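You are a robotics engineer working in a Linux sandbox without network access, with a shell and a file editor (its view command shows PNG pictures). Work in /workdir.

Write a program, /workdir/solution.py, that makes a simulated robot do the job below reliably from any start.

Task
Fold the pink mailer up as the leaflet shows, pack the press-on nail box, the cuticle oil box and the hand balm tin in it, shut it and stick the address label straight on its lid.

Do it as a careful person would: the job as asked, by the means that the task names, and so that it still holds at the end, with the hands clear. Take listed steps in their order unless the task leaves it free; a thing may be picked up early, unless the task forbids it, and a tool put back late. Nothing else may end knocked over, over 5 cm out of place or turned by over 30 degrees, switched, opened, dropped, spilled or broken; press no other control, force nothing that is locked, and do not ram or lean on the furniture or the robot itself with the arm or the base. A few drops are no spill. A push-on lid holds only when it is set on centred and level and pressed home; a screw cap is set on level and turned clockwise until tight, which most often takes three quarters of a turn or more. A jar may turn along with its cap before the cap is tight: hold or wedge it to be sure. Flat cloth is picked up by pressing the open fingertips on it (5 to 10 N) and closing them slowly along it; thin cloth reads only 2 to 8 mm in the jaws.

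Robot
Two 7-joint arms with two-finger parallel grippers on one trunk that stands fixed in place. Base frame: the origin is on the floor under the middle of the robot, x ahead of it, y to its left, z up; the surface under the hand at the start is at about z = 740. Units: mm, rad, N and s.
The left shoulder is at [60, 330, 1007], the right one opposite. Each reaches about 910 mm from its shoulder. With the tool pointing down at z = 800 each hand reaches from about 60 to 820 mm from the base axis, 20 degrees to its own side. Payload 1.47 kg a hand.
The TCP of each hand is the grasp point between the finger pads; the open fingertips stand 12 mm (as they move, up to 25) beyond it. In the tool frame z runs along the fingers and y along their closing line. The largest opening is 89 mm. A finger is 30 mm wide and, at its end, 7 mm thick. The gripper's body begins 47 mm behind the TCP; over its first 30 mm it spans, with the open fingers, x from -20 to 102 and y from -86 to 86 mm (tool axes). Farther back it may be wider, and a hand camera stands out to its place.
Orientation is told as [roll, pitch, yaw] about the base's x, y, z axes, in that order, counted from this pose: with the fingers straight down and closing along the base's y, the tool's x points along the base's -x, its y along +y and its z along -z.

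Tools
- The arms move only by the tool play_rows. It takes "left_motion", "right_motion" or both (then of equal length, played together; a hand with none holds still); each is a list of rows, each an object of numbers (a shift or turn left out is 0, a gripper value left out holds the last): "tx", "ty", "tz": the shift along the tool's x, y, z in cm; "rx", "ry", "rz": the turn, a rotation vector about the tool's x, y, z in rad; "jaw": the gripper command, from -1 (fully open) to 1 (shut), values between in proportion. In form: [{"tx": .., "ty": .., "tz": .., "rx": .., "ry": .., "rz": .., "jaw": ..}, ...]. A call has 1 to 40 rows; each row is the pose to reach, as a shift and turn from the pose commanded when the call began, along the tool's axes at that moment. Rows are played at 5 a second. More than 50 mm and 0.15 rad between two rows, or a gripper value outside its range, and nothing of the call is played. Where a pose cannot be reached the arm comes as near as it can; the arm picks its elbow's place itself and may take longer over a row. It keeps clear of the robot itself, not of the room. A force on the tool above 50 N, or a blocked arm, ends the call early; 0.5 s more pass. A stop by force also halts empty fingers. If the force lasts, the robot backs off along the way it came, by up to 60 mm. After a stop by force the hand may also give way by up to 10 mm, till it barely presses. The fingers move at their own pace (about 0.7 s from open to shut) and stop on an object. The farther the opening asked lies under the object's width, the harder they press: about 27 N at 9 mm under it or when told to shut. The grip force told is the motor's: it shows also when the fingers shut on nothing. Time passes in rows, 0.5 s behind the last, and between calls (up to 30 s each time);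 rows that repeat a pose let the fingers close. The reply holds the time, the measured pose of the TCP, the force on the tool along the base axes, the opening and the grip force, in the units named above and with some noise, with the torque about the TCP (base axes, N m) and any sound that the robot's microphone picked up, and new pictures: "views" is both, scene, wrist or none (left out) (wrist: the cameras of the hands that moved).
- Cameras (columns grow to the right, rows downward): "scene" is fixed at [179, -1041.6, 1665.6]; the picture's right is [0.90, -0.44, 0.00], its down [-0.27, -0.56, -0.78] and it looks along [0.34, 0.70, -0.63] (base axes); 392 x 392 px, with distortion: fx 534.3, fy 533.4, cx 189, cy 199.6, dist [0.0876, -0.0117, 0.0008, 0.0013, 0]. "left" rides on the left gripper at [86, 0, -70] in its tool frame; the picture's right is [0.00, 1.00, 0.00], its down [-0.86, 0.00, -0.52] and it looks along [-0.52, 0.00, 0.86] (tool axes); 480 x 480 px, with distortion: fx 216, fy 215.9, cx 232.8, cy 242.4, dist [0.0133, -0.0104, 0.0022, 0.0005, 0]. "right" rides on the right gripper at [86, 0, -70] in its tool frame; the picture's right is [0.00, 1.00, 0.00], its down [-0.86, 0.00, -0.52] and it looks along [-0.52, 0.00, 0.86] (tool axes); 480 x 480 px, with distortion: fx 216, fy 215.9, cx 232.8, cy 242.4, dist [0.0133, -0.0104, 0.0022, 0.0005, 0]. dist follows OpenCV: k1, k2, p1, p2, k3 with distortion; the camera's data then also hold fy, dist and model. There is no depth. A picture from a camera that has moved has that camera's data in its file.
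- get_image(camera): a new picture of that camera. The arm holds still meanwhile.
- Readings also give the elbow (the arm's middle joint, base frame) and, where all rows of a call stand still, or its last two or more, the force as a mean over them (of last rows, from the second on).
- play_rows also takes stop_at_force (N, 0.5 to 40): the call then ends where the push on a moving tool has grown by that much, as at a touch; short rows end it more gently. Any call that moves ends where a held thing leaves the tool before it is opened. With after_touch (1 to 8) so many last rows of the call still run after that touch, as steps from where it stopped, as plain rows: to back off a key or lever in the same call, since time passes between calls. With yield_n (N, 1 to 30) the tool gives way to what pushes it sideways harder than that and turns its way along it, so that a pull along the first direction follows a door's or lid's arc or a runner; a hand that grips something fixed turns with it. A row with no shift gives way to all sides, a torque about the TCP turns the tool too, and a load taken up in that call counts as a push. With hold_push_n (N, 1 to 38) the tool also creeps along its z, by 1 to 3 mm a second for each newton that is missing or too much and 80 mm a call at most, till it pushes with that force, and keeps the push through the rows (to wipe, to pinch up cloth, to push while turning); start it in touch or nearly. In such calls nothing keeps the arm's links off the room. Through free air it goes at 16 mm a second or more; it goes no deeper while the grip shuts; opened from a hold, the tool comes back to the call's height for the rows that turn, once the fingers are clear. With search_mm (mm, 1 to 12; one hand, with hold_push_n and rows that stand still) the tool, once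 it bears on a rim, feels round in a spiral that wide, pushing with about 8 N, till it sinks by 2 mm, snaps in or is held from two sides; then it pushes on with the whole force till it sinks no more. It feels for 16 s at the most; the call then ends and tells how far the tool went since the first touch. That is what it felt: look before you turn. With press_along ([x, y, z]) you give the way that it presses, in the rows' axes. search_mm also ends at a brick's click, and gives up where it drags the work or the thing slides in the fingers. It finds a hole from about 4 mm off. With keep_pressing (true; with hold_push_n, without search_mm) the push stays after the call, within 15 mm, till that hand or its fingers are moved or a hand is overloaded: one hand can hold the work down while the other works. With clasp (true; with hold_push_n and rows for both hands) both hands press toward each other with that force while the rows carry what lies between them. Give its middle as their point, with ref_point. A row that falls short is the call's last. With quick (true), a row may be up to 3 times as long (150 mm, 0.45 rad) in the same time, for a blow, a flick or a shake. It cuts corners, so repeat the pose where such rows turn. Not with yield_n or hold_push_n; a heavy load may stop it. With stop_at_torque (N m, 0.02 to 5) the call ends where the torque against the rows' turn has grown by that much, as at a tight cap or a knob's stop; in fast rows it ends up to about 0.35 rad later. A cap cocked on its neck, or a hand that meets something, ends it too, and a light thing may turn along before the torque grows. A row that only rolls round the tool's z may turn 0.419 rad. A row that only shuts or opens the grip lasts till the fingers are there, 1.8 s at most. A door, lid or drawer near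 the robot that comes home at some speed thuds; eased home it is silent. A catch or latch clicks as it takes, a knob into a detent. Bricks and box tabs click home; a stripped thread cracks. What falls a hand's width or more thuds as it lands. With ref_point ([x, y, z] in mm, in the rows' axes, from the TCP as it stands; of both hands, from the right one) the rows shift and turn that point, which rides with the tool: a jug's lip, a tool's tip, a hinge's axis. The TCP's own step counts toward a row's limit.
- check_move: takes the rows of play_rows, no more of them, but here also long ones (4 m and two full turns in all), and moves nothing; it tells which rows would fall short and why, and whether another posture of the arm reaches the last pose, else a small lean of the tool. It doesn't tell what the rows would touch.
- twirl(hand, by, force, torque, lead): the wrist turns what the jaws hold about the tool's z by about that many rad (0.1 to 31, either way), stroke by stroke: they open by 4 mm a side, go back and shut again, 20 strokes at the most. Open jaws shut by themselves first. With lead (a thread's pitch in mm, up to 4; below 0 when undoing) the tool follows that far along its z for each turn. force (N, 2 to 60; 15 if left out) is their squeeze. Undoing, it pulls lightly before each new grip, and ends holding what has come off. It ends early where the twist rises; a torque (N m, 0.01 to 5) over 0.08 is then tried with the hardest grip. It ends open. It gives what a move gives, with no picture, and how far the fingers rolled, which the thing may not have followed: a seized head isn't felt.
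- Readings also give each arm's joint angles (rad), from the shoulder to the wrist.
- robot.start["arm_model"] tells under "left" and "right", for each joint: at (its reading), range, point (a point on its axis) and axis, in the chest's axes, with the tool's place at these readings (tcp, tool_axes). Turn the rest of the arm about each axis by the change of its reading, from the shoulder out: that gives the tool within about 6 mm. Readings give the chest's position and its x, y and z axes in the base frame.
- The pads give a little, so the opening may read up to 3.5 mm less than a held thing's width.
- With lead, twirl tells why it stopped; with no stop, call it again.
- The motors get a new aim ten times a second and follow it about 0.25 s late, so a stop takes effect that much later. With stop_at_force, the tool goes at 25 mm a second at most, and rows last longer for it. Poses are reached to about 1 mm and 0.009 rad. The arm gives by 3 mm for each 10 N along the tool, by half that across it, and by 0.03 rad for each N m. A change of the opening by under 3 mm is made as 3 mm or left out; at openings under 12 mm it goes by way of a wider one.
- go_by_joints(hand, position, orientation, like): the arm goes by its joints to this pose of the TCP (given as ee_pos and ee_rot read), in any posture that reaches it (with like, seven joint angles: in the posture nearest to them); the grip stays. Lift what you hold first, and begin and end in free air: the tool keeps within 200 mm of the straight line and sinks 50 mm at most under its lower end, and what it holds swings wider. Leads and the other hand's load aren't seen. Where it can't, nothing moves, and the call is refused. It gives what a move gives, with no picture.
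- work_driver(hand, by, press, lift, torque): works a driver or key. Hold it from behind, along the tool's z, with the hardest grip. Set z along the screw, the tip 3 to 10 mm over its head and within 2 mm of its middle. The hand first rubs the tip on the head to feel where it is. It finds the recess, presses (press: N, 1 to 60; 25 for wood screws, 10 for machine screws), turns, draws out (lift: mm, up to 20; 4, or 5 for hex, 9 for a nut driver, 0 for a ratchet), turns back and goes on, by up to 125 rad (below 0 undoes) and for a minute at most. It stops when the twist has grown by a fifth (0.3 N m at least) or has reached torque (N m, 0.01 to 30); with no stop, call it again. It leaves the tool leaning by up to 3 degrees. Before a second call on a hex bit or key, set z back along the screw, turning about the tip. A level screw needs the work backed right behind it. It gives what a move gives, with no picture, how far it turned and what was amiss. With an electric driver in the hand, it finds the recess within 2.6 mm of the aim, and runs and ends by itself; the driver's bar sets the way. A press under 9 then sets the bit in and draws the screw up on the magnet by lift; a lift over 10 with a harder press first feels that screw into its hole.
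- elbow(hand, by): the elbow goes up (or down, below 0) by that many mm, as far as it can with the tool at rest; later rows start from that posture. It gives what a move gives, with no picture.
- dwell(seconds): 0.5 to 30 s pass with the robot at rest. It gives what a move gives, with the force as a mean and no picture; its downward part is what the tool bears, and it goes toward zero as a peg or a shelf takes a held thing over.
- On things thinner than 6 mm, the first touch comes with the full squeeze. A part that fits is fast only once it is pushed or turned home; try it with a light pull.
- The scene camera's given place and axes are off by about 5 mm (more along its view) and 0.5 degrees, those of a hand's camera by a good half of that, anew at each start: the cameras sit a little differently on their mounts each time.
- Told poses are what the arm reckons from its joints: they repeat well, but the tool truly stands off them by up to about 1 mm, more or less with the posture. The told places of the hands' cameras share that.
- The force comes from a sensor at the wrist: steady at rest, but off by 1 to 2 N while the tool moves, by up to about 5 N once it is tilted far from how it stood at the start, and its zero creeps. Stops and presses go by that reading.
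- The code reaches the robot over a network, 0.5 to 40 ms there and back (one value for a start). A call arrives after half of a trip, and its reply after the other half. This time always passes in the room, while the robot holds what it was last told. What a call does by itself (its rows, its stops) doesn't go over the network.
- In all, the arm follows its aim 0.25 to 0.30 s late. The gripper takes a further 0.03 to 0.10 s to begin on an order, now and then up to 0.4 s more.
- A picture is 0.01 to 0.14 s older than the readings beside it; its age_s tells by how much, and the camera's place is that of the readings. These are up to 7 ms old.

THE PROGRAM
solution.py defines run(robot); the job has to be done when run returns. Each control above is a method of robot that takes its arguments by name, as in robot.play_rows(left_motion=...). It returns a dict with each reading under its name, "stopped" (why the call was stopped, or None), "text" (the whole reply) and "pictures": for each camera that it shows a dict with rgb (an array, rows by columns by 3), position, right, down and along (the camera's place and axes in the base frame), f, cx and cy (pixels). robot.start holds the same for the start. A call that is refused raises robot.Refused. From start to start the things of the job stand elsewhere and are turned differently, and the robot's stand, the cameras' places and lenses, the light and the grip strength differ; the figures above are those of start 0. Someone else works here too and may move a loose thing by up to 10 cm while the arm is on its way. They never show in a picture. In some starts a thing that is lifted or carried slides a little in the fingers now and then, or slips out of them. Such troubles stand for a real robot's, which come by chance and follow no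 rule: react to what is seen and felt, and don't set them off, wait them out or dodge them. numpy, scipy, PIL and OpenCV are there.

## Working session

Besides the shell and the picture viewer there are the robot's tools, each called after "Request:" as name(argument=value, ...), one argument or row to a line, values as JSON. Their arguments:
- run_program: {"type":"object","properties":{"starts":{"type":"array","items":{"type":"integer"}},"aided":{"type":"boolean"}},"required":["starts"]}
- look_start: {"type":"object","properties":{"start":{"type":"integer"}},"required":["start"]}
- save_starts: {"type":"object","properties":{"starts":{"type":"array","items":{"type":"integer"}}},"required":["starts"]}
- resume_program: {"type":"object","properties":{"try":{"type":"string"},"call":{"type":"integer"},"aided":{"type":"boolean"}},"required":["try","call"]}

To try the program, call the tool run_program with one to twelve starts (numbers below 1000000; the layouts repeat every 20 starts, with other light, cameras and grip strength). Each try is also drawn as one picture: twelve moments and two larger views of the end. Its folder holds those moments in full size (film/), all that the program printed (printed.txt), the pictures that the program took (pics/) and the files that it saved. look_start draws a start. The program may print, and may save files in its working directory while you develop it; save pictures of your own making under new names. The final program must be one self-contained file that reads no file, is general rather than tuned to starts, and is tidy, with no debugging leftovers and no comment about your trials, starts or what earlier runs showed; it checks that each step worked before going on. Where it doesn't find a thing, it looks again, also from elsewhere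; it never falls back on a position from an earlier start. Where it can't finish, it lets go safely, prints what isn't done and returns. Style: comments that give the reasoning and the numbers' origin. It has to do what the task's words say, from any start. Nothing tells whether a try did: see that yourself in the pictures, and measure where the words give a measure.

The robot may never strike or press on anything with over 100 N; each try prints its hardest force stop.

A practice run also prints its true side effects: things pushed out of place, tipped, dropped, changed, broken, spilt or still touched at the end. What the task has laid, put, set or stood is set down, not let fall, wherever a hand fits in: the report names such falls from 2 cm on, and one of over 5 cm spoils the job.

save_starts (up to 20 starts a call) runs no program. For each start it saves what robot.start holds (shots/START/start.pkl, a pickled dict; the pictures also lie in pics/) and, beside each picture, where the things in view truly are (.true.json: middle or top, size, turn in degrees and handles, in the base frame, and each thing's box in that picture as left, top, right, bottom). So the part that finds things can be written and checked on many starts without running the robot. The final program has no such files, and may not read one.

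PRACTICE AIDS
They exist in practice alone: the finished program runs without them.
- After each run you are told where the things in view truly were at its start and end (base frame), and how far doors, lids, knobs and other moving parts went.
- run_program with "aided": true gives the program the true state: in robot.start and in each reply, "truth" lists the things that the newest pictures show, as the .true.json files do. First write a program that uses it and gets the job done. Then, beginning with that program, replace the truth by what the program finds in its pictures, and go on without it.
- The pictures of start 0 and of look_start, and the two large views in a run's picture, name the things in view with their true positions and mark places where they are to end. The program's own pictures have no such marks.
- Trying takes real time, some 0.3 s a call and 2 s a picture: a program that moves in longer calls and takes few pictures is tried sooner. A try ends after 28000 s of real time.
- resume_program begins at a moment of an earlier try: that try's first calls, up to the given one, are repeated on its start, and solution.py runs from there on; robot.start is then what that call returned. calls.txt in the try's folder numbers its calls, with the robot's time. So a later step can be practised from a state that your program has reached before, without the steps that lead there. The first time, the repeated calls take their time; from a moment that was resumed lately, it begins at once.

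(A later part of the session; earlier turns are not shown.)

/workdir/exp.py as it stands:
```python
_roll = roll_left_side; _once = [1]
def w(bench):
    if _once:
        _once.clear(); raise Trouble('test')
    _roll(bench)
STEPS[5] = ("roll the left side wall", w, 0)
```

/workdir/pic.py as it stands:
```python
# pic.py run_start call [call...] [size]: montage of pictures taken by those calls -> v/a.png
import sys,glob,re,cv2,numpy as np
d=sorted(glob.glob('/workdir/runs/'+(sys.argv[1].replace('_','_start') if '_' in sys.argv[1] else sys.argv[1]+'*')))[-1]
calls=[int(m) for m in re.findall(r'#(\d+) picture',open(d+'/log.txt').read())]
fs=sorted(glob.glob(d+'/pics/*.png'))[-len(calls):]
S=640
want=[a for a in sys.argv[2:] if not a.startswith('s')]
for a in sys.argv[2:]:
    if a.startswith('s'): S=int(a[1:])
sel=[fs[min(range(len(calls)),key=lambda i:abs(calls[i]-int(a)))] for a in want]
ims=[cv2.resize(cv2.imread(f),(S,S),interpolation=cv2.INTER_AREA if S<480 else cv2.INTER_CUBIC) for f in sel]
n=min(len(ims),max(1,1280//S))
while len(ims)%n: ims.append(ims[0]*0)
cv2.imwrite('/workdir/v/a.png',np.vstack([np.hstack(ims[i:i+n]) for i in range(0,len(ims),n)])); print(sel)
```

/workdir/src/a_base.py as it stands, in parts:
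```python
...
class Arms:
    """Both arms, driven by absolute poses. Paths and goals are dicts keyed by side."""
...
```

```bash
cd /workdir && python3 lc.py 071_49 "==== STEP 9" 120 | sed -E 's/ q\[[^]]*\]//g; s/ hand=.*//; s/ t=[0-9.]+ +/ /' | cut -c1-230
```

```text
==== STEP 9 fold the lid's flaps call 211
#212 crease_lid:1294/hover/fly l4   |l[416 162 993] F[0 0 0] w88.7/0 |r[432 -365 950] F[0 0 0] w88.7/0 T L=4 RBE=90 RFE=90 RIW=92 ROW=90 RWT=87 (457 -128 741 -88 0)
#213 crease_lid:1294/hover/turn:261 go_by_joints 
#214 crease_lid:1295/inspect/fly r3   |r[441 -266 950] F[0 0 0] w88.7/0 T BW=89 FW=90
FIT pink mailer agree 675 like 0.98 [0.99, 0.97] x=456.6 y=-126.2 yaw=-88.1 back=89.6 lid=1.7 ERR [-0.4  1.8 -0.1]
#217 crease_lid:1309/fly l6   |l[513 31 933] F[0 0 0] w40.0/0 T LBE=90 LOW=90 LWT=88
#218 crease_lid:1310 l2   |l[516 -33 869] F[0 0 0] w40.0/0 T LFE=90 LIW=92
#219 crease_lid:1311/grip l5   |l[515 -33 869] F[0 0 0] w2.9/20 T (459 -128 742 -88 0)
#220 crease_lid:1316 r2   |r[441 -266 1039] F[0 0 0] w88.7/0 T (458 -128 742 -88 0)
#221 crease_lid:1317/fly r4   |r[545 -134 1016] F[0 0 0] w0.0/16 T (459 -127 742 -88 0)
#222 crease_lid:1318 r32   |r[536 -283 1028] F[0 0 0] w0.0/16 T TF=74 (459 -128 742 -88 0)
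#223 fold_wing:1299/fly r6   |r[553 -309 945] F[-2 0 -1] w0.0/17 T (458 -128 742 -88 0)
#224 fold_wing:1301 r24   |r[497 -303 935] F[-2 1 -1] w0.0/17 T RLW=7 TF=73 (459 -128 742 -88 0)
#225 fold_wing:1302/fly r5   |r[551 -284 927] F[-1 0 0] w40.0/0 T (458 -128 742 -88 0)
#226 fold_wing:1303 r19   |r[519 -207 879] F[0 -2 0] w3.2/19 T L=2 RWT=89 (456 -126 743 -89 2)
TROUBLE the lid's wing could not be squeezed flat
#229 clear_hands:693/grip l4   |l[515 -32 869] F[0 2 0] w24.9/0 T (455 -126 742 -88 1)
#230 clear_hands:694 l2   |l[513 17 918] F[1 0 0] w24.9/0 T RIW=90 (455 -125 742 -88 1)
#231 clear_hands:695/hover/fly l6   |l[418 162 995] F[0 -1 0] w88.7/0 |r[518 -205 879] F[-2 1 -1] w3.2/20
#232 clear_hands:693/grip r4   |r[518 -205 879] F[-2 0 -1] w24.9/0 T L=6 (456 -126 741 -88 0)
#233 clear_hands:694 r2   |r[520 -254 928] F[-2 1 -1] w24.9/0
#234 clear_hands:695/hover/fly r6   |r[436 -417 995] F[0 0 0] w88.7/0
SEARCH pink mailer score 0.81 moved [3. 3.] ERR [3.6 2.8 3.9] ([456.0, -126.0, 741.0], 0)
FIT pink mailer agree 741 like 0.94 [0.93, 0.96] x=455.4 y=-125.3 yaw=-87.8 lid=4.2 ERR [-0.6  0.7  0.2]
==== STEP 9 fold the lid's flaps call 238
#239 crease_lid:1294/hover/fly l1   |l[414 163 994] F[0 0 0] w88.7/0
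#240 crease_lid:1295/inspect/fly r4   |r[440 -265 949] F[0 0 0] w88.7/0
FIT pink mailer agree 627 like 0.89 [0.86, 0.95] x=455.4 y=-124.7 yaw=-87.5 back=88.7 lid=5.2 ERR [-0.6  1.3  0.5]
#243 crease_lid:1309/fly l6   |l[510 34 933] F[0 0 0] w39.1/0
#244 crease_lid:1310 l2   |l[513 -31 869] F[1 0 0] w39.1/0 T L=7
#245 crease_lid:1311/grip l5   |l[513 -31 869] F[0 -1 0] w2.9/20 T L=2 (457 -126 742 -87 1)
#246 crease_lid:1316 r2   |r[440 -265 1039] F[0 0 0] w88.7/0
#247 crease_lid:1317/fly r4   |r[544 -132 1015] F[0 0 0] w0.0/18
#248 crease_lid:1318 r32   |r[537 -280 1028] F[0 0 0] w0.0/18 T TF=77 (456 -126 743 -87 1)
#249 fold_wing:1299/fly r6   |r[554 -307 945] F[-2 0 -1] w0.0/18
#250 fold_wing:1301 r24   |r[498 -301 935] F[-2 0 -1] w0.0/19 T L=3 RLW=5 TF=76 (456 -127 743 -87 2)
#251 fold_wing:1302/fly r5   |r[551 -282 928] F[-1 0 0] w40.0/0 T L=2 (456 -127 743 -87 1)
#252 fold_wing:1303 r19   |l[512 -30 869] F[-1 2 0] w3.2/20 |r[519 -204 879] F[-1 -2 -1] w3.2/20 T RLW=2 (455 -125 742 -88 1)
TROUBLE the lid's wing could not be squeezed flat
#255 clear_hands:693/grip l4   |l[512 -30 869] F[0 2 0] w24.9/0 T (455 -124 742 -88 1)
#256 clear_hands:694 l2   |l[510 18 918] F[0 0 0] w24.9/0 T (454 -124 742 -87 1)
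#257 clear_hands:695/hover/fly l6   |l[413 164 995] F[0 0 0] w88.7/0 T (454 -125 742 -87 1)
#258 clear_hands:693/grip r4   |r[518 -203 879] F[-2 0 -1] w24.9/0 T L=6 RLW=3 (455 -125 741 -87 0)
#259 clear_hands:694 r2   |r[520 -252 929] F[-2 0 -1] w24.9/0
#260 clear_hands:695/hover/fly r6   |r[438 -416 995] F[-1 0 0] w88.7/0
SEARCH pink mailer score 0.81 moved [3. 6.] ERR [3.4 6.3 3.5] ([455.0, -125.0, 741.0], 0)
FIT pink mailer agree 708 like 0.94 [0.93, 0.95] x=454.5 y=-124.1 yaw=-87.2 lid=5.9 ERR [-0.5  0.9 -0.2]
==== STEP 9 fold the lid's flaps call 264
#265 crease_lid:1294/hover/fly l1  
#266 crease_lid:1295/inspect/fly r4   |r[441 -265 950] F[0 0 0] w88.7/0
FIT pink mailer agree 594 like 0.87 [0.84, 0.94] x=454.7 y=-123.8 yaw=-87.2 back=89.2 lid=5.4 ERR [-0.3  1.2 -0.2]
#269 crease_lid:1309/fly l6   |l[509 35 932] F[0 0 0] w40.3/0
#270 crease_lid:1310 l2   |l[512 -29 869] F[0 0 0] w40.3/0
#271 crease_lid:1311/grip l5   |l[511 -30 869] F[0 0 1] w3.2/20 T L=2 (456 -126 742 -87 1)
#272 crease_lid:1316 r2   |r[441 -266 1039] F[0 0 0] w88.7/0 T (455 -125 742 -87 1)
#273 crease_lid:1317/fly r4   |r[544 -130 1015] F[0 0 0] w0.0/17 T (455 -125 743 -87 1)
#274 crease_lid:1318 r32   |r[537 -280 1028] F[0 0 0] w0.0/17 T TF=79 (456 -125 742 -87 1)
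#275 fold_wing:1299/fly r6   |r[555 -306 945] F[-2 1 -1] w0.0/18
#276 fold_wing:1301 r24   |r[499 -300 935] F[-2 1 -1] w0.0/18 T RLW=72 (455 -125 743 -87 1)
#277 fold_wing:1302/fly r5   |r[552 -279 927] F[-1 0 0] w40.0/0
#278 fold_wing:1303 r19   |l[512 -28 869] F[0 3 0] w3.2/20 |r[518 -202 879] F[-2 -2 -1] w7.5/23 T RLW=172 (454 -124 743 -87 2)
#279 crease_lid:1321/grip l4   |l[512 -28 869] F[0 3 0] w29.9/0 T (455 -124 743 -87 2)
#280 crease_lid:1322 l2   |l[508 34 933] F[1 0 0] w29.9/0 T (454 -122 743 -88 2)
#281 fold_wing:1299/fly l1   |l[536 67 946] F[1 0 0] w0.0/18 T (455 -122 743 -88 2)
#282 fold_wing:1301 l24   |l[482 56 935] F[0 0 0] w0.0/19 T LLW=71 L=3 (458 -120 743 -89 1)
#283 fold_wing:1302/fly l5   |l[536 41 928] F[0 0 0] w40.0/0
#284 fold_wing:1303 l19   |l[510 -38 880] F[1 4 0] w7.2/16 T LLW=172 (456 -124 742 -87 0)
#285 crease_lid:1325 l9r9   |l[533 34 928] F[0 0 0] w46.1/0 |r[548 -272 928] F[-2 0 0] w45.5/0 T LLW=92 L=6 RLW=104 (466 -126 741 -87 0)
==== STEP 10 shut the lid call 285
#286 shut_lid:1375/hover/fly l7   |l[410 165 994] F[0 0 0] w88.7/0
#287 shut_lid:1376/inspect/hover/fly r7   |r[439 -415 994] F[-1 0 0] w88.7/0
#288 shut_lid:1376/inspect/fly r4   |r[441 -264 949] F[0 0 0] w88.7/0
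FIT pink mailer agree 741 like 0.98 [0.98, 0.97] x=465.5 y=-125.3 yaw=-87.0 back=87.5 lid=8.3 flap=81.3 wing-1=97.8 wing+1=102.5 ERR [-0.5  0.7 -0. ]
#291 shut_lid:1381 r2   |r[441 -265 999] F[0 0 0] w88.7/0
#292 shut_lid:1382/fly r5   |r[519 -132 978] F[0 0 1] w52.8/0
#293 shut_lid:1384 r22   |r[448 -136 834] F[-1 1 4] w70.8/3 T BW=91 L=66 RLW=103 TF=105 (468 -126 741 -87 0)
#294 shut_lid:1385 r11 stop_at_force=15  |r[430 -137 818] F[0 1 4] w65.5/1 T FW=89 L=89 TF=91 (462 -127 741 -87 0)
#295 shut_lid:1390 r3   |r[430 -137 832] F[-1 0 0] w64.7/0
#296 lid_is_home:1360 r5   |r[431 -138 838] F[-1 0 0] w0.0/18
#297 lid_is_home:1362/press r6 push=8 keepFalse  |r[432 -137 823] F[-2 -1 6] w0.0/16 T L=91 TF=88
#298 lid_is_home:1363 r8   |r[431 -137 833] F[0 0 0] w0.0/19 T L=86 TF=94
#299 lid_is_home:1364 r1 stop_at_force=1.5 !! stopped in row 1 (right hand): touch T L=85
#300 lid_is_home:1362/press r6 push=18 keepFalse  |r[432 -138 822] F[-6 -5 18] w0.0/17 T L=92 TF=88
#301 lid_is_home:1363 r8   |r[431 -138 828] F[-1 0 0] w0.0/18 T L=88 TF=92
#302 lid_is_home:1364 r1 stop_at_force=1.5 !! stopped in row 1 (right hand): touch
#303 lid_is_home:1368 r4   |r[431 -138 834] F[-1 0 0] w0.0/19
#304 lid_is_home:1369 r2   |r[431 -137 895] F[-1 0 0] w0.0/19
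==== STEP 11 lay the label on call 304
#305 lay_label:1471/hover/fly r7   |r[450 -418 995] F[-1 0 0] w88.7/0
#306 lay_label:1472/inspect/fly l4   |l[439 15 950] F[1 0 0] w88.7/0
FIT pink mailer agree 726 like 0.97 [0.97, 0.97] x=460.4 y=-125.6 yaw=-86.9 ERR [-1.6  1.4  0.1]
#309 peel_label:1440/fly r12   |r[556 -420 960] F[-1 0 0] w24.1/0
SEARCH address label score 0.60 moved [-42.  27.] ERR [-3.5  2.8  1. ] ([527.0, -396.0, 815.0], 0)
FIT address label agree 284 like 0.55  x=526.5 y=-396.0 yaw=-90.9 ERR [-0.5 -0.   0.1] 
#311 peel_label:1440/fly r2   |r[556 -420 1010] F[0 0 0] w24.1/0
SEARCH address label score 0.53 moved [-39.  27.] ERR [-0.5  2.8  1. ] ([527.0, -396.0, 815.0], 0)
FIT address label agree 276 like 0.43  x=526.7 y=-396.1 yaw=-90.9 ERR [-0.3 -0.1  0.1] 
#313 peel_label:1440/fly r2   |r[555 -420 1060] F[-1 0 0] w24.1/0
SEARCH address label score 0.49 moved [-39.  27.] ERR [-0.5  2.8  1. ] ([527.0, -396.0, 815.0], 0)
FIT address label agree 268 like 0.36  x=526.8 y=-396.0 yaw=-91.0 ERR [-0.2  0.   0. ] 
#315 peel_label:1440/fly r2   |r[556 -421 1109] F[0 0 0] w24.1/0
SEARCH address label score 0.48 moved [-39.  27.] ERR [-0.5  2.8  1. ] ([527.0, -396.0, 815.0], 0)
FIT address label agree 268 like 0.31  x=527.2 y=-396.0 yaw=-90.9 ERR [ 0.2 -0.   0.1] 
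TROUBLE the label was not found
#319 clear_hands:695/hover/fly l4   |l[414 163 995] F[0 0 0] w88.7/0
#320 clear_hands:695/hover/fly r4   |r[446 -417 996] F[-1 0 0] w88.7/0
#321 clear_hands:695/hover/turn:265/fly r12  
SEARCH pink mailer score 0.94 moved [3. 3.] ERR [1.4 4.4 0.1] ([462.0, -127.0, 741.0], 0)
FIT pink mailer agree 894 like 0.97 [0.97, 0.98] x=460.7 y=-125.9 yaw=-86.9 lid=88.4 ERR [-1.3  1.1  0.1]
==== STEP 11 lay the label on call 325
#326 lay_label:1471/hover/fly r1  
#327 lay_label:1471/hover/turn:261 go_by_joints 
#328 lay_label:1472/inspect/fly l4   |l[434 14 950] F[0 0 0] w88.7/0
FIT pink mailer agree 822 like 0.98 [0.98, 0.98] x=460.5 y=-125.6 yaw=-86.8 ERR [-1.5  1.4  0.2]
#331 peel_label:1440/fly r12   |r[556 -420 960] F[-1 0 0] w23.5/0
SEARCH address label score 0.60 moved [-42.  27.] ERR [-3.5  2.8  1. ] ([527.0, -396.0, 815.0], 0)
FIT address label agree 280 like 0.55  x=526.3 y=-396.1 yaw=-90.9 ERR [-0.7 -0.1  0.1] 
#333 peel_label:1440/fly r2   |r[556 -420 1010] F[-1 0 0] w23.5/0
SEARCH address label score 0.53 moved [-39.  27.] ERR [-0.5  2.8  1. ] ([527.0, -396.0, 815.0], 0)
FIT address label agree 264 like 0.44  x=526.6 y=-396.3 yaw=-90.8 ERR [-0.4 -0.3  0.2] 
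```

```bash
cd /workdir && cat src/z_dev.py lc.py mk.py; ls runs | tail -12
```

```text
# ---- development only
import pickle, time, traceback
np.set_printoptions(precision=1, suppress=True, linewidth=170)
def log(*a):
    DEV.f.write(' '.join(map(str, a)) + '\n'); DEV.f.flush()
def short_angles(truth):
    return ' '.join(('%s=%.1f' if FINE else '%s=%.0f') % (''.join(w[0] for w in t['name'].split()[2:]).upper(), t['now']) for n, t in sorted(truth.items()) if 'now' in t and abs(t['now']) > 1.5)
class Logged:
    def __init__(s, r):
        s.r = r; s.start = r.start; s.Refused = r.Refused; s.n = 0; s.pics = 0; s.truth = {t['name']: t for t in r.start.get('truth', [])}; s.fresh = {}; s.f = open('log.txt', 'w')
    def __getattr__(s, name):
        def call(**kw):
            out = getattr(s.r, name)(**kw); s.n += 1
            s.fresh = {t['name']: t for t in out.get('truth', [])}; s.truth.update(s.fresh)
            notes = [l[:230] for l in out['text'].split('\n') if not l.startswith(('time', 'left_', 'right_', 'chest', 'left joints allow', 'right joints allow', 'stops so far', 'taken'))]
            where = '/'.join('%s:%d' % (f.name, f.lineno) for f in traceback.extract_stack()[:-1] if f.filename == traceback.extract_stack()[-1].filename and f.name not in ('run', 'play', 'move', 'call', 'w', '<listcomp>'))
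            if name == 'get_image':
                s.pics += 1; s.f.write('#%d picture %s\n' % (s.n, kw['camera'])); return out
            s.f.write('#%d %s t=%s %s %s %s %s\n' % (s.n, where, out.get('time'), name.replace('play_rows', ''), ''.join('%s%d' % (k[0], len(v)) for k, v in kw.items() if k.endswith('motion')), ' '.join('%s=%s' % (k, v) for k, v in kw.items() if not k.endswith('motion') and k != 'press_along'), ('!! ' + ' | '.join(notes)) if notes else ''))
            if 'left_ee_pos' in out:
                s.f.write('     ' + ''.join(' %s %s F%s w%.1f/%.0f q%s' % (h[0], np.array(out[h + '_ee_pos']).round().astype(int), np.array(out[h + '_force']).round().astype(int), out[h + '_grip_width'], out[h + '_finger_force'], np.degrees(out[h + '_joint angles']).round().astype(int)) for h in ('left', 'right')) + '\n')
            m = s.fresh.get('pink mailer')
            if s.fresh: s.f.write('      T %s %s\n' % (m and '(%d %d %d %d %d)' % (*m['centre'], m['yaw'], m['tilt']), short_angles(s.fresh)))
            s.f.flush()
            return out
        return call
_fit = fit
def fit(views, shape, model, free, colour, *a, **k):
    m, ag = _fit(views, shape, model, free, colour, *a, **k)
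    name = 'pink mailer' if shape is mailer_shape else getattr(getattr(shape, '__self__', None), 'name', 'address label'); t = DEV.truth.get(name)
    err = t and np.array([m['x'] - t['centre'][0], m['y'] - t['centre'][1], (m['yaw'] - t['yaw'] + 90) % 180 - 90])
    log('FIT', name, 'agree %.0f' % ag, 'like', round(float(likeness(views, shape(m), colour)), 2), [round(float(likeness([v], shape(m), colour)), 2) for v in views] if len(views) == 2 else '', ' '.join('%s=%.1f' % (k if isinstance(k, str) else k[0] + '%+d' % k[1], m[k]) for k in free), 'ERR', err, short_angles(DEV.truth) if shape is mailer_shape else '')
    DEV.fits.append((DEV.n, name, m, [(v.position, v.mount.copy()) for v in views])) if hasattr(DEV, 'fits') else None
    return m, ag
_search = search
def search(views, shape, model, *a, **k):
    m, sc = _search(views, shape, model, *a, **k)
    name = 'pink mailer' if shape is mailer_shape else shape.__self__.name; t = DEV.truth.get(name)
    log('SEARCH', name, 'score %.2f' % sc, 'moved', np.array([m['x'] - model['x'], m['y'] - model['y']]), 'ERR', t and np.array([m['x'] - t['centre'][0], m['y'] - t['centre'][1], (m['yaw'] - t['yaw'] + 90) % 180 - 90]), t and (t['centre'], t.get('tilt')))
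    return m, sc
_room = Bench.roomiest
def w(self, *a, **k):
    F = _room(self, *a, **k); log('ROOM', F.origin); return F
Bench.roomiest = w
RESUME = None; FINE = False
#RESUME
_run = run
class Enough(BaseException): pass
def run(robot):
    global DEV
    DEV = Logged(robot); DEV.__dict__['fits'] = []; states = {}; first = [0]
    if RESUME:
        first[0], DEV.n, st, at = pickle.loads(RESUME); init = Bench.__init__
        def w(bench, robot):
            init(bench, robot); bench.__dict__.update(st)
            bench.things = {b: st['things'][b.name] for b in GOODS + (LABEL,) if b.name in st['things']}
            bench.packed = [b for b in GOODS if b.name in st.get('packed', [])]; bench.arms.at = {s: Pose(*at[s]) for s in NAME}
        Bench.__init__ = w
    def wrap(number, name, step):
        def w(bench):
            if number < first[0]: return
            first[0] = 0
            st = {k: v for k, v in bench.__dict__.items() if k not in ('robot', 'arms')}; st['things'] = {b.name: m for b, m in bench.things.items()}; st['packed'] = [b.name for b in bench.packed]
            states.setdefault(number, pickle.dumps((number, DEV.n, st, {s: tuple(p) for s, p in bench.arms.at.items()}))); pickle.dump(states, open('states.pkl', 'wb'))
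            log('==== STEP', number, name, 'call', DEV.n)
            if number == LAST: raise Enough()
            try: step(bench)
            except (Trouble, robot.Refused) as e:
                print('TROUBLE in', number, 'call', DEV.n); log('TROUBLE', e); bench.look(LEFT, RIGHT); raise
            if number == 0: log('MOUNTS', bench.mounts, 'edge', bench.edge)
        return w
    STEPS[:] = [(name, wrap(i, name, step), back) for i, (name, step, back) in enumerate(STEPS)]
    try: _run(DEV); print('END')
    except Enough: print('ENOUGH')
    except Exception: print('CRASH', traceback.format_exc()[-600:])
    finally: pickle.dump(DEV.fits, open('fits.pkl', 'wb'))
LAST = None
# lc.py run [from-pattern] [max lines]: compact log
import sys,glob,re
d=sorted(glob.glob('/workdir/runs/'+(sys.argv[1].replace('_','_start') if '_' in sys.argv[1] else sys.argv[1]+'*')))[-1]; t=open(d+'/log.txt').read()
if len(sys.argv)>2: t=t[re.search(sys.argv[2],t).start():]
t=re.sub(r'#\d+ picture \w+\n','',t); out=[]; last={}
for b in re.split(r'\n(?! )',t):
    L=b.split('\n'); h=L[0]
    if h.startswith('#'):
        h=re.sub(r'/(fly|move|grip|press|hover|inspect):\d+',r'/\1',h); h=re.sub(r'^(#\d+) (\w+:\d+/)*(\w+:\d+)',r'\1 \3',h)
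        h=h.replace('; the commanded pose is now the measured one','').replace('; the commanded pose now lies on the row\'s line, as far along as the tool got','').replace('the force on the tool changed by as much as was asked','touch').replace('keep_pressing=','keep').replace('hold_push_n','push')
        s=h[:220]
        for l in L[1:]:
            for k,m in re.findall(r'([lr]) (\[[^\]]*\] F\[[^\]]*\] w\S+ q\[[^\]]*\])',l):
                m=re.sub(r'\[ ','[',re.sub(' +',' ',m)); v=[float(x) for x in re.findall(r'-?[\d.]+',m)[:7]]
                if k not in last or max(abs(a-c) for a,c in zip(v,last[k]))>2.5: s+=' |'+k+m; last[k]=v
            if l.strip().startswith('T'):
                m=re.match(r'\s*T (\([^)]*\)|None) ?(.*)',l); a=dict(x.split('=') for x in m.group(2).split()); a['M']=m.group(1)
                ch={k:v for k,v in a.items() if last.get(k)!=v and v!='None'}; last.update(ch)
                if ch: s+=' T '+' '.join((k+'=' if k!='M' else '')+v for k,v in ch.items())
        out.append(s)
    else: out.append(re.sub(r'(ERR \[[^\]]*\]) [A-Z]+=.*',r'\1',h)[:220])
print('\n'.join(out[:int(sys.argv[3]) if len(sys.argv)>3 else 999]))
import sys,glob,pickle
# mk.py [final] | [last=N] [try step]
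a=sys.argv[1:]
parts=sorted(glob.glob('/workdir/src/[a-y]_*.py')); s=''.join(open(f).read() for f in parts)
if a[:1]!=['final']:
    d=open('/workdir/src/z_dev.py').read()
    for x in [x for x in a if x.startswith('last=')]: d=d.replace('LAST = None','LAST = '+x[5:]); a.remove(x)
    if 'exp' in a: a.remove('exp'); d=d.replace('_run = run\n',open('/workdir/exp.py').read()+'_run = run\n')
    if a:
        run=sorted(glob.glob('/workdir/runs/%s*'%a[0]))[-1]; st=pickle.load(open(run+'/states.pkl','rb'))[int(a[1])]
        d=d.replace('#RESUME','RESUME = %r'%st); print(run,'call',pickle.loads(st)[1])
    s+=d
open('/workdir/solution.py','w').write(s); compile(s,'s','exec')
068_start33
068_start36
069_start30
070_start30
071_start40
071_start41
071_start44
071_start45
071_start46
071_start47
071_start49
071_start56
```

```bash
cd /workdir && for s in 40 41 44 45 46 47 56; do echo "== $s"; python3 lc.py 071_$s "==== STEP 9" 200 2>/dev/null | sed -E 's/ q\[[^]]*\]//g; s/ hand=.*//; s/ t=[0-9.]+ +/ /' | grep -E "fold_wing:130[13]|TROUBLE|STEP (9|10|11)|FIT pink.*back=" | cut -c1-190 | head -16; done
```

```text
== 40
== 41
==== STEP 9 fold the lid's flaps call 209
FIT pink mailer agree 753 like 0.97 [0.98, 0.96] x=503.2 y=-155.8 yaw=-88.5 back=90.2 lid=1.9 ERR [0.2 2.2 0.5]
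#222 fold_wing:1301 r24   |r[543 -332 935] F[0 1 0] w0.0/23 T RLW=72
#224 fold_wing:1303 r19   |l[563 -62 869] F[1 3 0] w3.2/25 |r[564 -236 880] F[0 -2 1] w7.6/27 T RLW=172 (505 -156 742 -89 0)
#228 fold_wing:1301 l24   |l[536 24 935] F[0 0 0] w0.0/22 T LLW=71 (506 -154 742 -90 0)
#230 fold_wing:1303 l19   |l[563 -71 881] F[0 4 2] w7.2/15 T LLW=172 (505 -156 742 -89 0)
==== STEP 10 shut the lid call 231
FIT pink mailer agree 741 like 0.97 [0.97, 0.97] x=514.5 y=-156.9 yaw=-89.4 back=89.0 lid=4.0 flap=78.1 wing-1=95.9 wing+1=101.8 ERR [-0.5  1.1 -0.4]
==== STEP 11 lay the label on call 246
== 44
==== STEP 9 fold the lid's flaps call 212
FIT pink mailer agree 732 like 0.98 [0.98, 0.98] x=454.1 y=-171.1 yaw=-89.1 back=89.1 lid=3.6 ERR [-0.9  0.9 -0.1]
#225 fold_wing:1301 r24   |r[493 -348 936] F[1 0 0] w0.0/19 T RLW=72 (457 -173 742 -89 0)
#227 fold_wing:1303 r19   |r[515 -252 880] F[0 -3 0] w7.5/14 T RLW=172 (457 -171 742 -89 0)
#231 fold_wing:1301 l24   |l[486 7 936] F[0 0 0] w0.0/23 T LLW=72 L=2 (461 -166 742 -92 0)
#233 fold_wing:1303 l19   |l[512 -88 880] F[0 4 2] w7.5/28 |r[515 -251 880] F[1 -4 0] w7.5/12 T LLW=172 (456 -171 742 -89 0)
==== STEP 10 shut the lid call 234
FIT pink mailer agree 762 like 0.98 [0.98, 0.97] x=464.8 y=-169.7 yaw=-89.4 back=87.7 lid=6.5 flap=78.1 wing-1=100.4 wing+1=102.6 ERR [-1.2  0.3 -0.4]
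==== STEP 11 lay the label on call 249
== 45
==== STEP 9 fold the lid's flaps call 223
FIT pink mailer agree 711 like 0.97 [0.98, 0.97] x=446.4 y=-58.2 yaw=-89.7 back=90.0 lid=-0.7 ERR [-0.6 -0.2  0.3]
#236 fold_wing:1301 r24   |r[483 -236 934] F[0 0 -1] w0.0/22 T RLW=71
#238 fold_wing:1303 r19   |l[507 35 868] F[-1 5 1] w3.2/25 |r[506 -140 879] F[0 -5 0] w7.2/15 T RLW=172 (450 -56 742 -90 0)
#242 fold_wing:1301 l24   |l[481 119 935] F[0 1 0] w0.0/23 T LLW=73 (449 -53 741 -91 0)
#244 fold_wing:1303 l19   |l[505 23 879] F[-2 5 2] w7.5/28 T LLW=172 (449 -55 742 -90 0)
==== STEP 10 shut the lid call 245
FIT pink mailer agree 798 like 0.97 [0.97, 0.97] x=453.3 y=-55.0 yaw=-91.1 back=89.0 lid=-0.1 flap=77.9 wing-1=98.1 wing+1=101.8 ERR [-1.7 -0.  -0.1]
==== STEP 11 lay the label on call 260
== 46
==== STEP 9 fold the lid's flaps call 211
FIT pink mailer agree 732 like 0.96 [0.97, 0.96] x=456.2 y=-64.8 yaw=-88.3 back=89.9 lid=2.3 ERR [ 0.2 -0.8 -0.3]
#224 fold_wing:1301 r24   |r[497 -242 935] F[-1 -1 1] w0.0/17 T RLW=6 (460 -67 742 -88 0)
#226 fold_wing:1303 r19   |r[519 -146 880] F[0 -4 2] w3.1/18 T (458 -65 742 -89 0)
TROUBLE the lid's wing could not be squeezed flat
==== STEP 9 fold the lid's flaps call 238
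FIT pink mailer agree 690 like 0.88 [0.86, 0.93] x=455.7 y=-63.5 yaw=-88.2 back=90.4 lid=2.7 ERR [-0.3 -0.5 -0.2]
#250 fold_wing:1301 r24   |r[497 -241 934] F[-1 -1 1] w0.0/16 T RLW=7
#252 fold_wing:1303 r19   |l[514 31 868] F[-3 2 1] w3.1/18 |r[518 -144 878] F[1 -3 1] w2.8/18 T RWT=89 (457 -64 742 -89 0)
TROUBLE the lid's wing could not be squeezed flat
==== STEP 9 fold the lid's flaps call 264
FIT pink mailer agree 681 like 0.85 [0.82, 0.93] x=455.9 y=-63.4 yaw=-88.3 back=90.9 lid=3.0 ERR [-0.1 -0.4 -0.3]
#276 fold_wing:1301 r24   |r[497 -240 935] F[-1 -1 1] w0.0/18 T RLW=71
#278 fold_wing:1303 r19   |l[514 30 869] F[0 3 0] w3.1/18 |r[518 -144 879] F[-1 -4 2] w7.3/21 T RLW=172 (457 -63 742 -89 0)
#282 fold_wing:1301 l24   |l[486 116 935] F[-1 0 0] w0.0/17 T LLW=73 (459 -61 742 -90 0)
#284 fold_wing:1303 l19   |l[513 20 880] F[-1 4 2] w7.7/9 T LLW=172 (458 -62 742 -89 0)
== 47
==== STEP 9 fold the lid's flaps call 287
FIT pink mailer agree 768 like 0.95 [0.95, 0.95] x=458.5 y=-20.6 yaw=-87.2 back=89.4 lid=2.1 ERR [-0.5  1.4 -0.2]
#300 fold_wing:1301 r24   |r[503 -196 936] F[0 -1 0] w0.0/23 T RLW=72 TF=72 (461 -23 742 -87 0)
#302 fold_wing:1303 r19   |l[516 74 869] F[0 4 0] w3.2/24 |r[521 -99 880] F[0 -4 0] w7.7/28 T RLW=172 (460 -21 742 -87 0)
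#306 fold_wing:1301 l24   |l[486 159 935] F[0 0 0] w0.0/23 T LLW=71 (463 -17 742 -89 0)
#308 fold_wing:1303 l19   |l[514 65 880] F[0 5 0] w7.0/28 |r[522 -100 880] F[0 -4 0] w7.7/27 T LLW=172 (460 -22 742 -87 0)
==== STEP 10 shut the lid call 309
FIT pink mailer agree 813 like 0.96 [0.96, 0.96] x=468.8 y=-21.2 yaw=-87.9 back=88.6 lid=3.9 flap=77.7 wing-1=96.9 wing+1=101.8 ERR [-1.2  0.8  0.1]
==== STEP 11 lay the label on call 325
== 56
==== STEP 9 fold the lid's flaps call 210
FIT pink mailer agree 777 like 0.97 [0.97, 0.97] x=424.5 y=16.6 yaw=-88.4 back=89.4 lid=2.2 ERR [-1.5 -0.4 -0.4]
#224 fold_wing:1301 l24   |l[456 196 936] F[2 -1 1] w0.0/19 T LLW=9 (427 18 742 -89 0)
#226 fold_wing:1303 l19   |l[482 101 880] F[3 2 1] w2.9/21 T LWT=93 (426 17 742 -88 0)
TROUBLE the lid's wing could not be squeezed flat
==== STEP 9 fold the lid's flaps call 238
FIT pink mailer agree 690 like 0.9 [0.87, 0.97] x=426.6 y=17.3 yaw=-88.6 back=89.5 lid=4.1 ERR [-1.4 -0.7  0.4]
#250 fold_wing:1301 l24   |l[459 196 936] F[1 -1 1] w0.0/19 T LLW=72 (429 19 742 -89 0)
#252 fold_wing:1303 l19   |l[484 101 881] F[1 3 2] w7.2/16 |r[491 -74 869] F[1 -4 0] w3.1/21 T LLW=172 (428 17 742 -88 0)
#256 fold_wing:1301 r24   |r[467 -160 935] F[1 0 0] w0.0/19 T RLW=72 (430 14 742 -87 1)
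#258 fold_wing:1303 r19   |r[488 -65 880] F[0 -5 2] w7.6/14 T RLW=172 (428 16 742 -89 1)
==== STEP 10 shut the lid call 259
FIT pink mailer agree 759 like 0.98 [0.98, 0.98] x=436.9 y=18.1 yaw=-88.2 back=88.5 lid=6.3 flap=81.0 wing-1=101.9 wing+1=97.1 ERR [-1.1  0.1 -0.2]
TROUBLE the lid did not stay shut
==== STEP 9 fold the lid's flaps call 287
==== STEP 10 shut the lid call 287
```

```bash
cd /workdir && python3 pic.py 071_49 310 314 && cat exp.py
```

```text
['/workdir/runs/071_start49/pics/354_right.png', '/workdir/runs/071_start49/pics/358_right.png']
_roll = roll_left_side; _once = [1]
def w(bench):
    if _once:
        _once.clear(); raise Trouble('test')
    _roll(bench)
STEPS[5] = ("roll the left side wall", w, 0)
```

View /workdir/v/a.png

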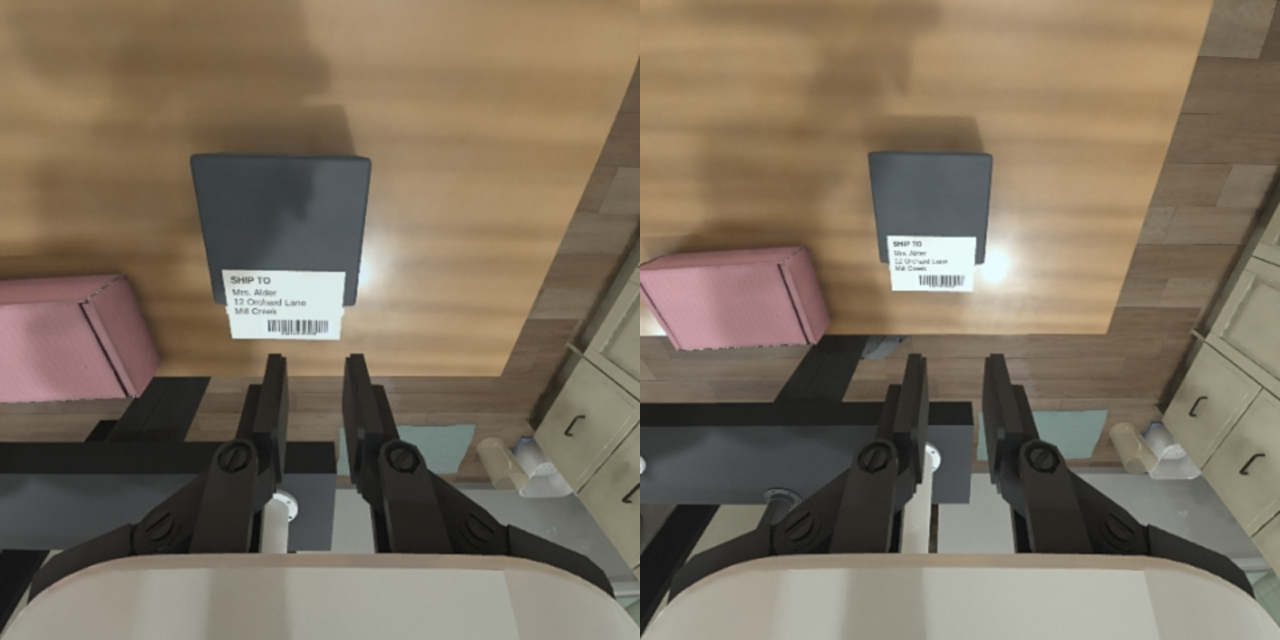

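```bash
cd /workdir && cat pic.py; cat > exp.py <<'EOF'
FINE = True
_move = Arms.move
def _split(self, side, *poses, **o):
    if len(poses) in (24, 23, 22) and not o and any(f.name == 'fold_wing' for f in traceback.extract_stack()):
        for i in range(0, len(poses), 2): _move(self, side, *poses[i:i + 2]); DEV.get_image(camera='scene') if i in (12, 14, 16) else None
        return False
    return _move(self, side, *poses, **o)
Arms.move = _split
EOF
python3 mk.py last=10 exp 071_start49 9
```

```text
# pic.py run_start call [call...] [size]: montage of pictures taken by those calls -> v/a.png
import sys,glob,re,cv2,numpy as np
d=sorted(glob.glob('/workdir/runs/'+(sys.argv[1].replace('_','_start') if '_' in sys.argv[1] else sys.argv[1]+'*')))[-1]
calls=[int(m) for m in re.findall(r'#(\d+) picture',open(d+'/log.txt').read())]
fs=sorted(glob.glob(d+'/pics/*.png'))[-len(calls):]
S=640
want=[a for a in sys.argv[2:] if not a.startswith('s')]
for a in sys.argv[2:]:
    if a.startswith('s'): S=int(a[1:])
sel=[fs[min(range(len(calls)),key=lambda i:abs(calls[i]-int(a)))] for a in want]
ims=[cv2.resize(cv2.imread(f),(S,S),interpolation=cv2.INTER_AREA if S<480 else cv2.INTER_CUBIC) for f in sel]
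n=min(len(ims),max(1,1280//S))
while len(ims)%n: ims.append(ims[0]*0)
cv2.imwrite('/workdir/v/a.png',np.vstack([np.hstack(ims[i:i+n]) for i in range(0,len(ims),n)])); print(sel)
/workdir/runs/071_start49 call 211
```

```bash
cd /workdir && grep -h -m2 -E "(SEARCH|FIT) address label" runs/07[01]_start*/log.txt runs/068*/log.txt | cut -c1-150
```

```text
SEARCH address label score 0.72 moved [-147.  -30.] ERR [ 1.9  0.9 -1. ] ([532.0, -436.0, 815.0], 0)
FIT address label agree 115 like 0.98  x=532.8 y=-435.0 yaw=-98.3 ERR [0.8 1.  0.7] 
SEARCH address label score 0.69 moved [81. 51.] ERR [-0.3  2.  -4. ] ([614.0, -435.0, 815.0], 0)
FIT address label agree 123 like 0.99  x=613.6 y=-433.7 yaw=-95.5 ERR [-0.4  1.3  0.5] 
SEARCH address label score 0.64 moved [-108.  -12.] ERR [-0.3 -0.1 -5. ] ([558.0, -429.0, 815.0], 0)
FIT address label agree 126 like 0.97  x=558.2 y=-429.0 yaw=-94.9 ERR [0.2 0.  0.1] 
SEARCH address label score 0.68 moved [-36. -27.] ERR [-1.   0.7  2. ] ([590.0, -250.0, 815.0], 0)
FIT address label agree 102 like 0.99  x=588.9 y=-250.5 yaw=-81.7 ERR [-1.1 -0.5  0.3] 
SEARCH address label score 0.67 moved [-18.  15.] ERR [ 0.9 -1.7 -4. ] ([538.0, -340.0, 815.0], 0)
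FIT address label agree 131 like 0.99  x=538.4 y=-340.4 yaw=-96.0 ERR [ 0.4 -0.4  0. ] 
SEARCH address label score 0.65 moved [-132.  -36.] ERR [0.5 0.4 5. ] ([531.0, -294.0, 815.0], 0)
FIT address label agree 121 like 0.98  x=530.9 y=-293.3 yaw=-85.0 ERR [-0.1  0.7 -0. ] 
SEARCH address label score 0.63 moved [-39.  24.] ERR [-0.5 -0.2  1. ] ([527.0, -396.0, 815.0], 0)
FIT address label agree 120 like 0.18  x=527.8 y=-395.6 yaw=-91.0 ERR [ 0.8  0.4 -0. ] 
SEARCH address label score 0.67 moved [ 3. 30.] ERR [ 0.6  0.9 -3. ] ([517.0, -253.0, 815.0], 0)
FIT address label agree 133 like 0.91  x=516.7 y=-252.8 yaw=-77.5 ERR [-0.3  0.2 -0.5] 
SEARCH address label score 0.68 moved [81. 48.] ERR [ 0.7 -1.4 -4. ] ([614.0, -435.0, 815.0], 0)
FIT address label agree 116 like 0.99  x=614.6 y=-433.9 yaw=-95.2 ERR [0.6 1.1 0.8] 
SEARCH address label score 0.69 moved [-27.  -6.] ERR [0.5 2.5 3. ] ([481.0, -393.0, 815.0], 0)
FIT address label agree 114 like 0.98  x=482.4 y=-391.0 yaw=-83.0 ERR [ 1.4  2.  -0. ] 
SEARCH address label score 0.69 moved [-99. -15.] ERR [-2.6 -0.1  1. ] ([553.0, -314.0, 815.0], 0)
FIT address label agree 115 like 0.98  x=550.8 y=-314.9 yaw=-61.6 ERR [-2.2 -0.9 -0.6] 
SEARCH address label score 0.67 moved [-36. -27.] ERR [1.4 1.9 2. ] ([590.0, -250.0, 815.0], 0)
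FIT address label agree 97 like 0.99  x=590.8 y=-248.5 yaw=-81.6 ERR [0.8 1.5 0.4] 
SEARCH address label score 0.62 moved [  3. -27.] ERR [2.2 1.1 2. ] ([537.0, -437.0, 815.0], 0)
FIT address label agree 111 like 0.98  x=538.0 y=-437.0 yaw=-91.7 ERR [1.  0.  0.3] 
SEARCH address label score 0.61 moved [138.   6.] ERR [0.5 1.8 3. ] ([656.0, -427.0, 815.0], 0)
FIT address label agree 96 like 0.98  x=656.5 y=-424.8 yaw=-102.5 ERR [0.5 2.2 0.5] 
SEARCH address label score 0.65 moved [-102.    0.] ERR [-1.2  1.2  1. ] ([544.0, -252.0, 815.0], 0)
FIT address label agree 91 like 0.94  x=543.9 y=-251.2 yaw=-71.5 ERR [-0.1  0.8 -0.5] 
SEARCH address label score 0.69 moved [ 3. 30.] ERR [ 0.8 -0.7 -3. ] ([517.0, -253.0, 815.0], 0)
FIT address label agree 141 like 0.99  x=516.7 y=-253.8 yaw=-77.5 ERR [-0.3 -0.8 -0.5] 
```

Request:
resume_program(
  try="071_start49",
  call=211,
  aided=true,
)

```text
start 49: the program ran to its end; ended at 414 s after 37 calls; force stops 2, the hardest at 60 N; side effects: none; picture: runs/072_start49/film.png
truly, at the start (base frame, mm): pink mailer middle [556.0, -98.0, 741.0], turned -97.0 degrees; press-on nail box middle [508.0, 201.0, 748.0], turned 47.0 degrees; pink mailer inside top [560.0, -98.0, 743.0], turned -97.0 degrees; cuticle oil box middle [608.0, 197.0, 750.0], turned -104.0 degrees; hand balm tin middle [686.0, 189.0, 749.0], turned -95.0 degrees; address label middle [527.0, -396.0, 815.0], turned -91.0 degrees; pink mailer left inner wall middle [581.0, 94.0, 741.0], turned to 0.0 degrees (shut 90.0, open 0.0); pink mailer left wall top middle [577.0, 62.0, 741.0], turned to 0.0 degrees (shut 90.0, open 0.0); pink mailer left outer wall middle [573.0, 29.0, 741.0], turned to -0.0 degrees (shut 90.0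, open 0.0); pink mailer left back ear middle [659.0, 11.0, 741.0], turned to 0.0 degrees (shut 90.0, open 0.0); pink mailer right front ear middle [454.0, -206.0, 741.0], turned to -0.0 degrees (shut 90.0, open 0.0); pink mailer left front ear middle [486.0, 34.0, 741.0], turned to -0.0 degrees (shut 90.0, open 0.0); pink mailer front wall middle [469.0, -86.0, 741.0], turned to 0.0 degrees (shut 90.0, open 0.0); pink mailer right outer wall middle [540.0, -224.0, 741.0], turned to -0.0 degrees (shut 90.0, open 0.0); pink mailer right wall top middle [536.0, -257.0, 741.0], turned to 0.0 degrees (shut 90.0, open 0.0); pink mailer right inner wall middle [531.0, -289.0, 741.0], turned to 0.0 degrees (shut 90.0, open 0.0)
truly, at the end (base frame, mm): pink mailer middle [470.0, -126.0, 741.0], turned -90.0 degrees; press-on nail box middle [533.0, 299.0, 748.0], turned 10.0 degrees; pink mailer inside top [474.0, -126.0, 743.0], turned -90.0 degrees; cuticle oil box middle [457.0, -122.0, 753.0], turned 179.0 degrees; hand balm tin middle [451.0, -175.0, 752.0], turned -69.0 degrees; address label middle [527.0, -396.0, 815.0], turned -91.0 degrees; pink mailer left lid wing middle [588.0, -16.0, 843.0], turned to 0.1 degrees (shut 90.0, open 0.0); pink mailer front wall middle [388.0, -126.0, 759.0], turned to 37.9 degrees (shut 90.0, open 0.0); pink mailer left front ear middle [404.0, -29.0, 779.0], turned to 84.0 degrees (shut 90.0, open 0.0); pink mailer tuck flap middle [626.0, -125.0, 916.0], turned to 1.3 degrees (shut 90.0, open 0.0); pink mailer left back ear middle [522.0, -26.0, 779.0], turned to 80.7 degrees (shut 90.0, open 0.0); pink mailer left inner wall middle [469.0, 67.0, 742.0], turned to -0.0 degrees (shut 90.0, open 0.0); pink mailer right front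 ear middle [406.0, -224.0, 779.0], turned to 83.0 degrees (shut 90.0, open 0.0); pink mailer left wall top middle [469.0, 35.0, 742.0], turned to -0.0 degrees (shut 90.0, open 0.0); pink mailer lid middle [588.0, -125.0, 842.0], turned to 5.0 degrees (shut 90.0, open 0.0); pink mailer left outer wall middle [469.0, 2.0, 742.0], turned to 0.0 degrees (shut 90.0, open 0.0)
truly, parts that move: pink mailer left inner wall turns from 90 (shut) to 0 (open) degrees: 0 at the start, 0 to 0 on the way, -0 at the end; pink mailer left wall top turns from 90 (shut) to 0 (open) degrees: 0 at the start, 0 to 0 on the way, -0 at the end; pink mailer left outer wall turns from 90 (shut) to 0 (open) degrees: -0 at the start, -2.3 to 0.5 on the way, 0 at the end; pink mailer left back ear turns from 90 (shut) to 0 (open) degrees: 0 at the start, -0.3 to 81.1 on the way, 80.7 at the end; pink mailer right front ear turns from 90 (shut) to 0 (open) degrees: -0 at the start, -0 to 92.7 on the way, 83 at the end; pink mailer left front ear turns from 90 (shut) to 0 (open) degrees: -0 at the start, -0 to 90.2 on the way, 84 at the end; pink mailer front wall turns from 90 (shut) to 0 (open) degrees: 0 at the start, -20.5 to 91.5 on the way, 37.9 at the end; pink mailer right outer wall turns from 90 (shut) to 0 (open) degrees: -0 at the start, -0 to 0.8 on the way, 0.1 at the end
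TROUBLE in 9 call 220
Could not fold the lid's flaps: the mailer does not look as it should.
Could not fold the lid's flaps: the mailer does not look as it should.
Could not fold the lid's flaps: the mailer does not look as it should.
Not done: fold the lid's flaps, shut the lid, lay the label on, press the label down.
END
```

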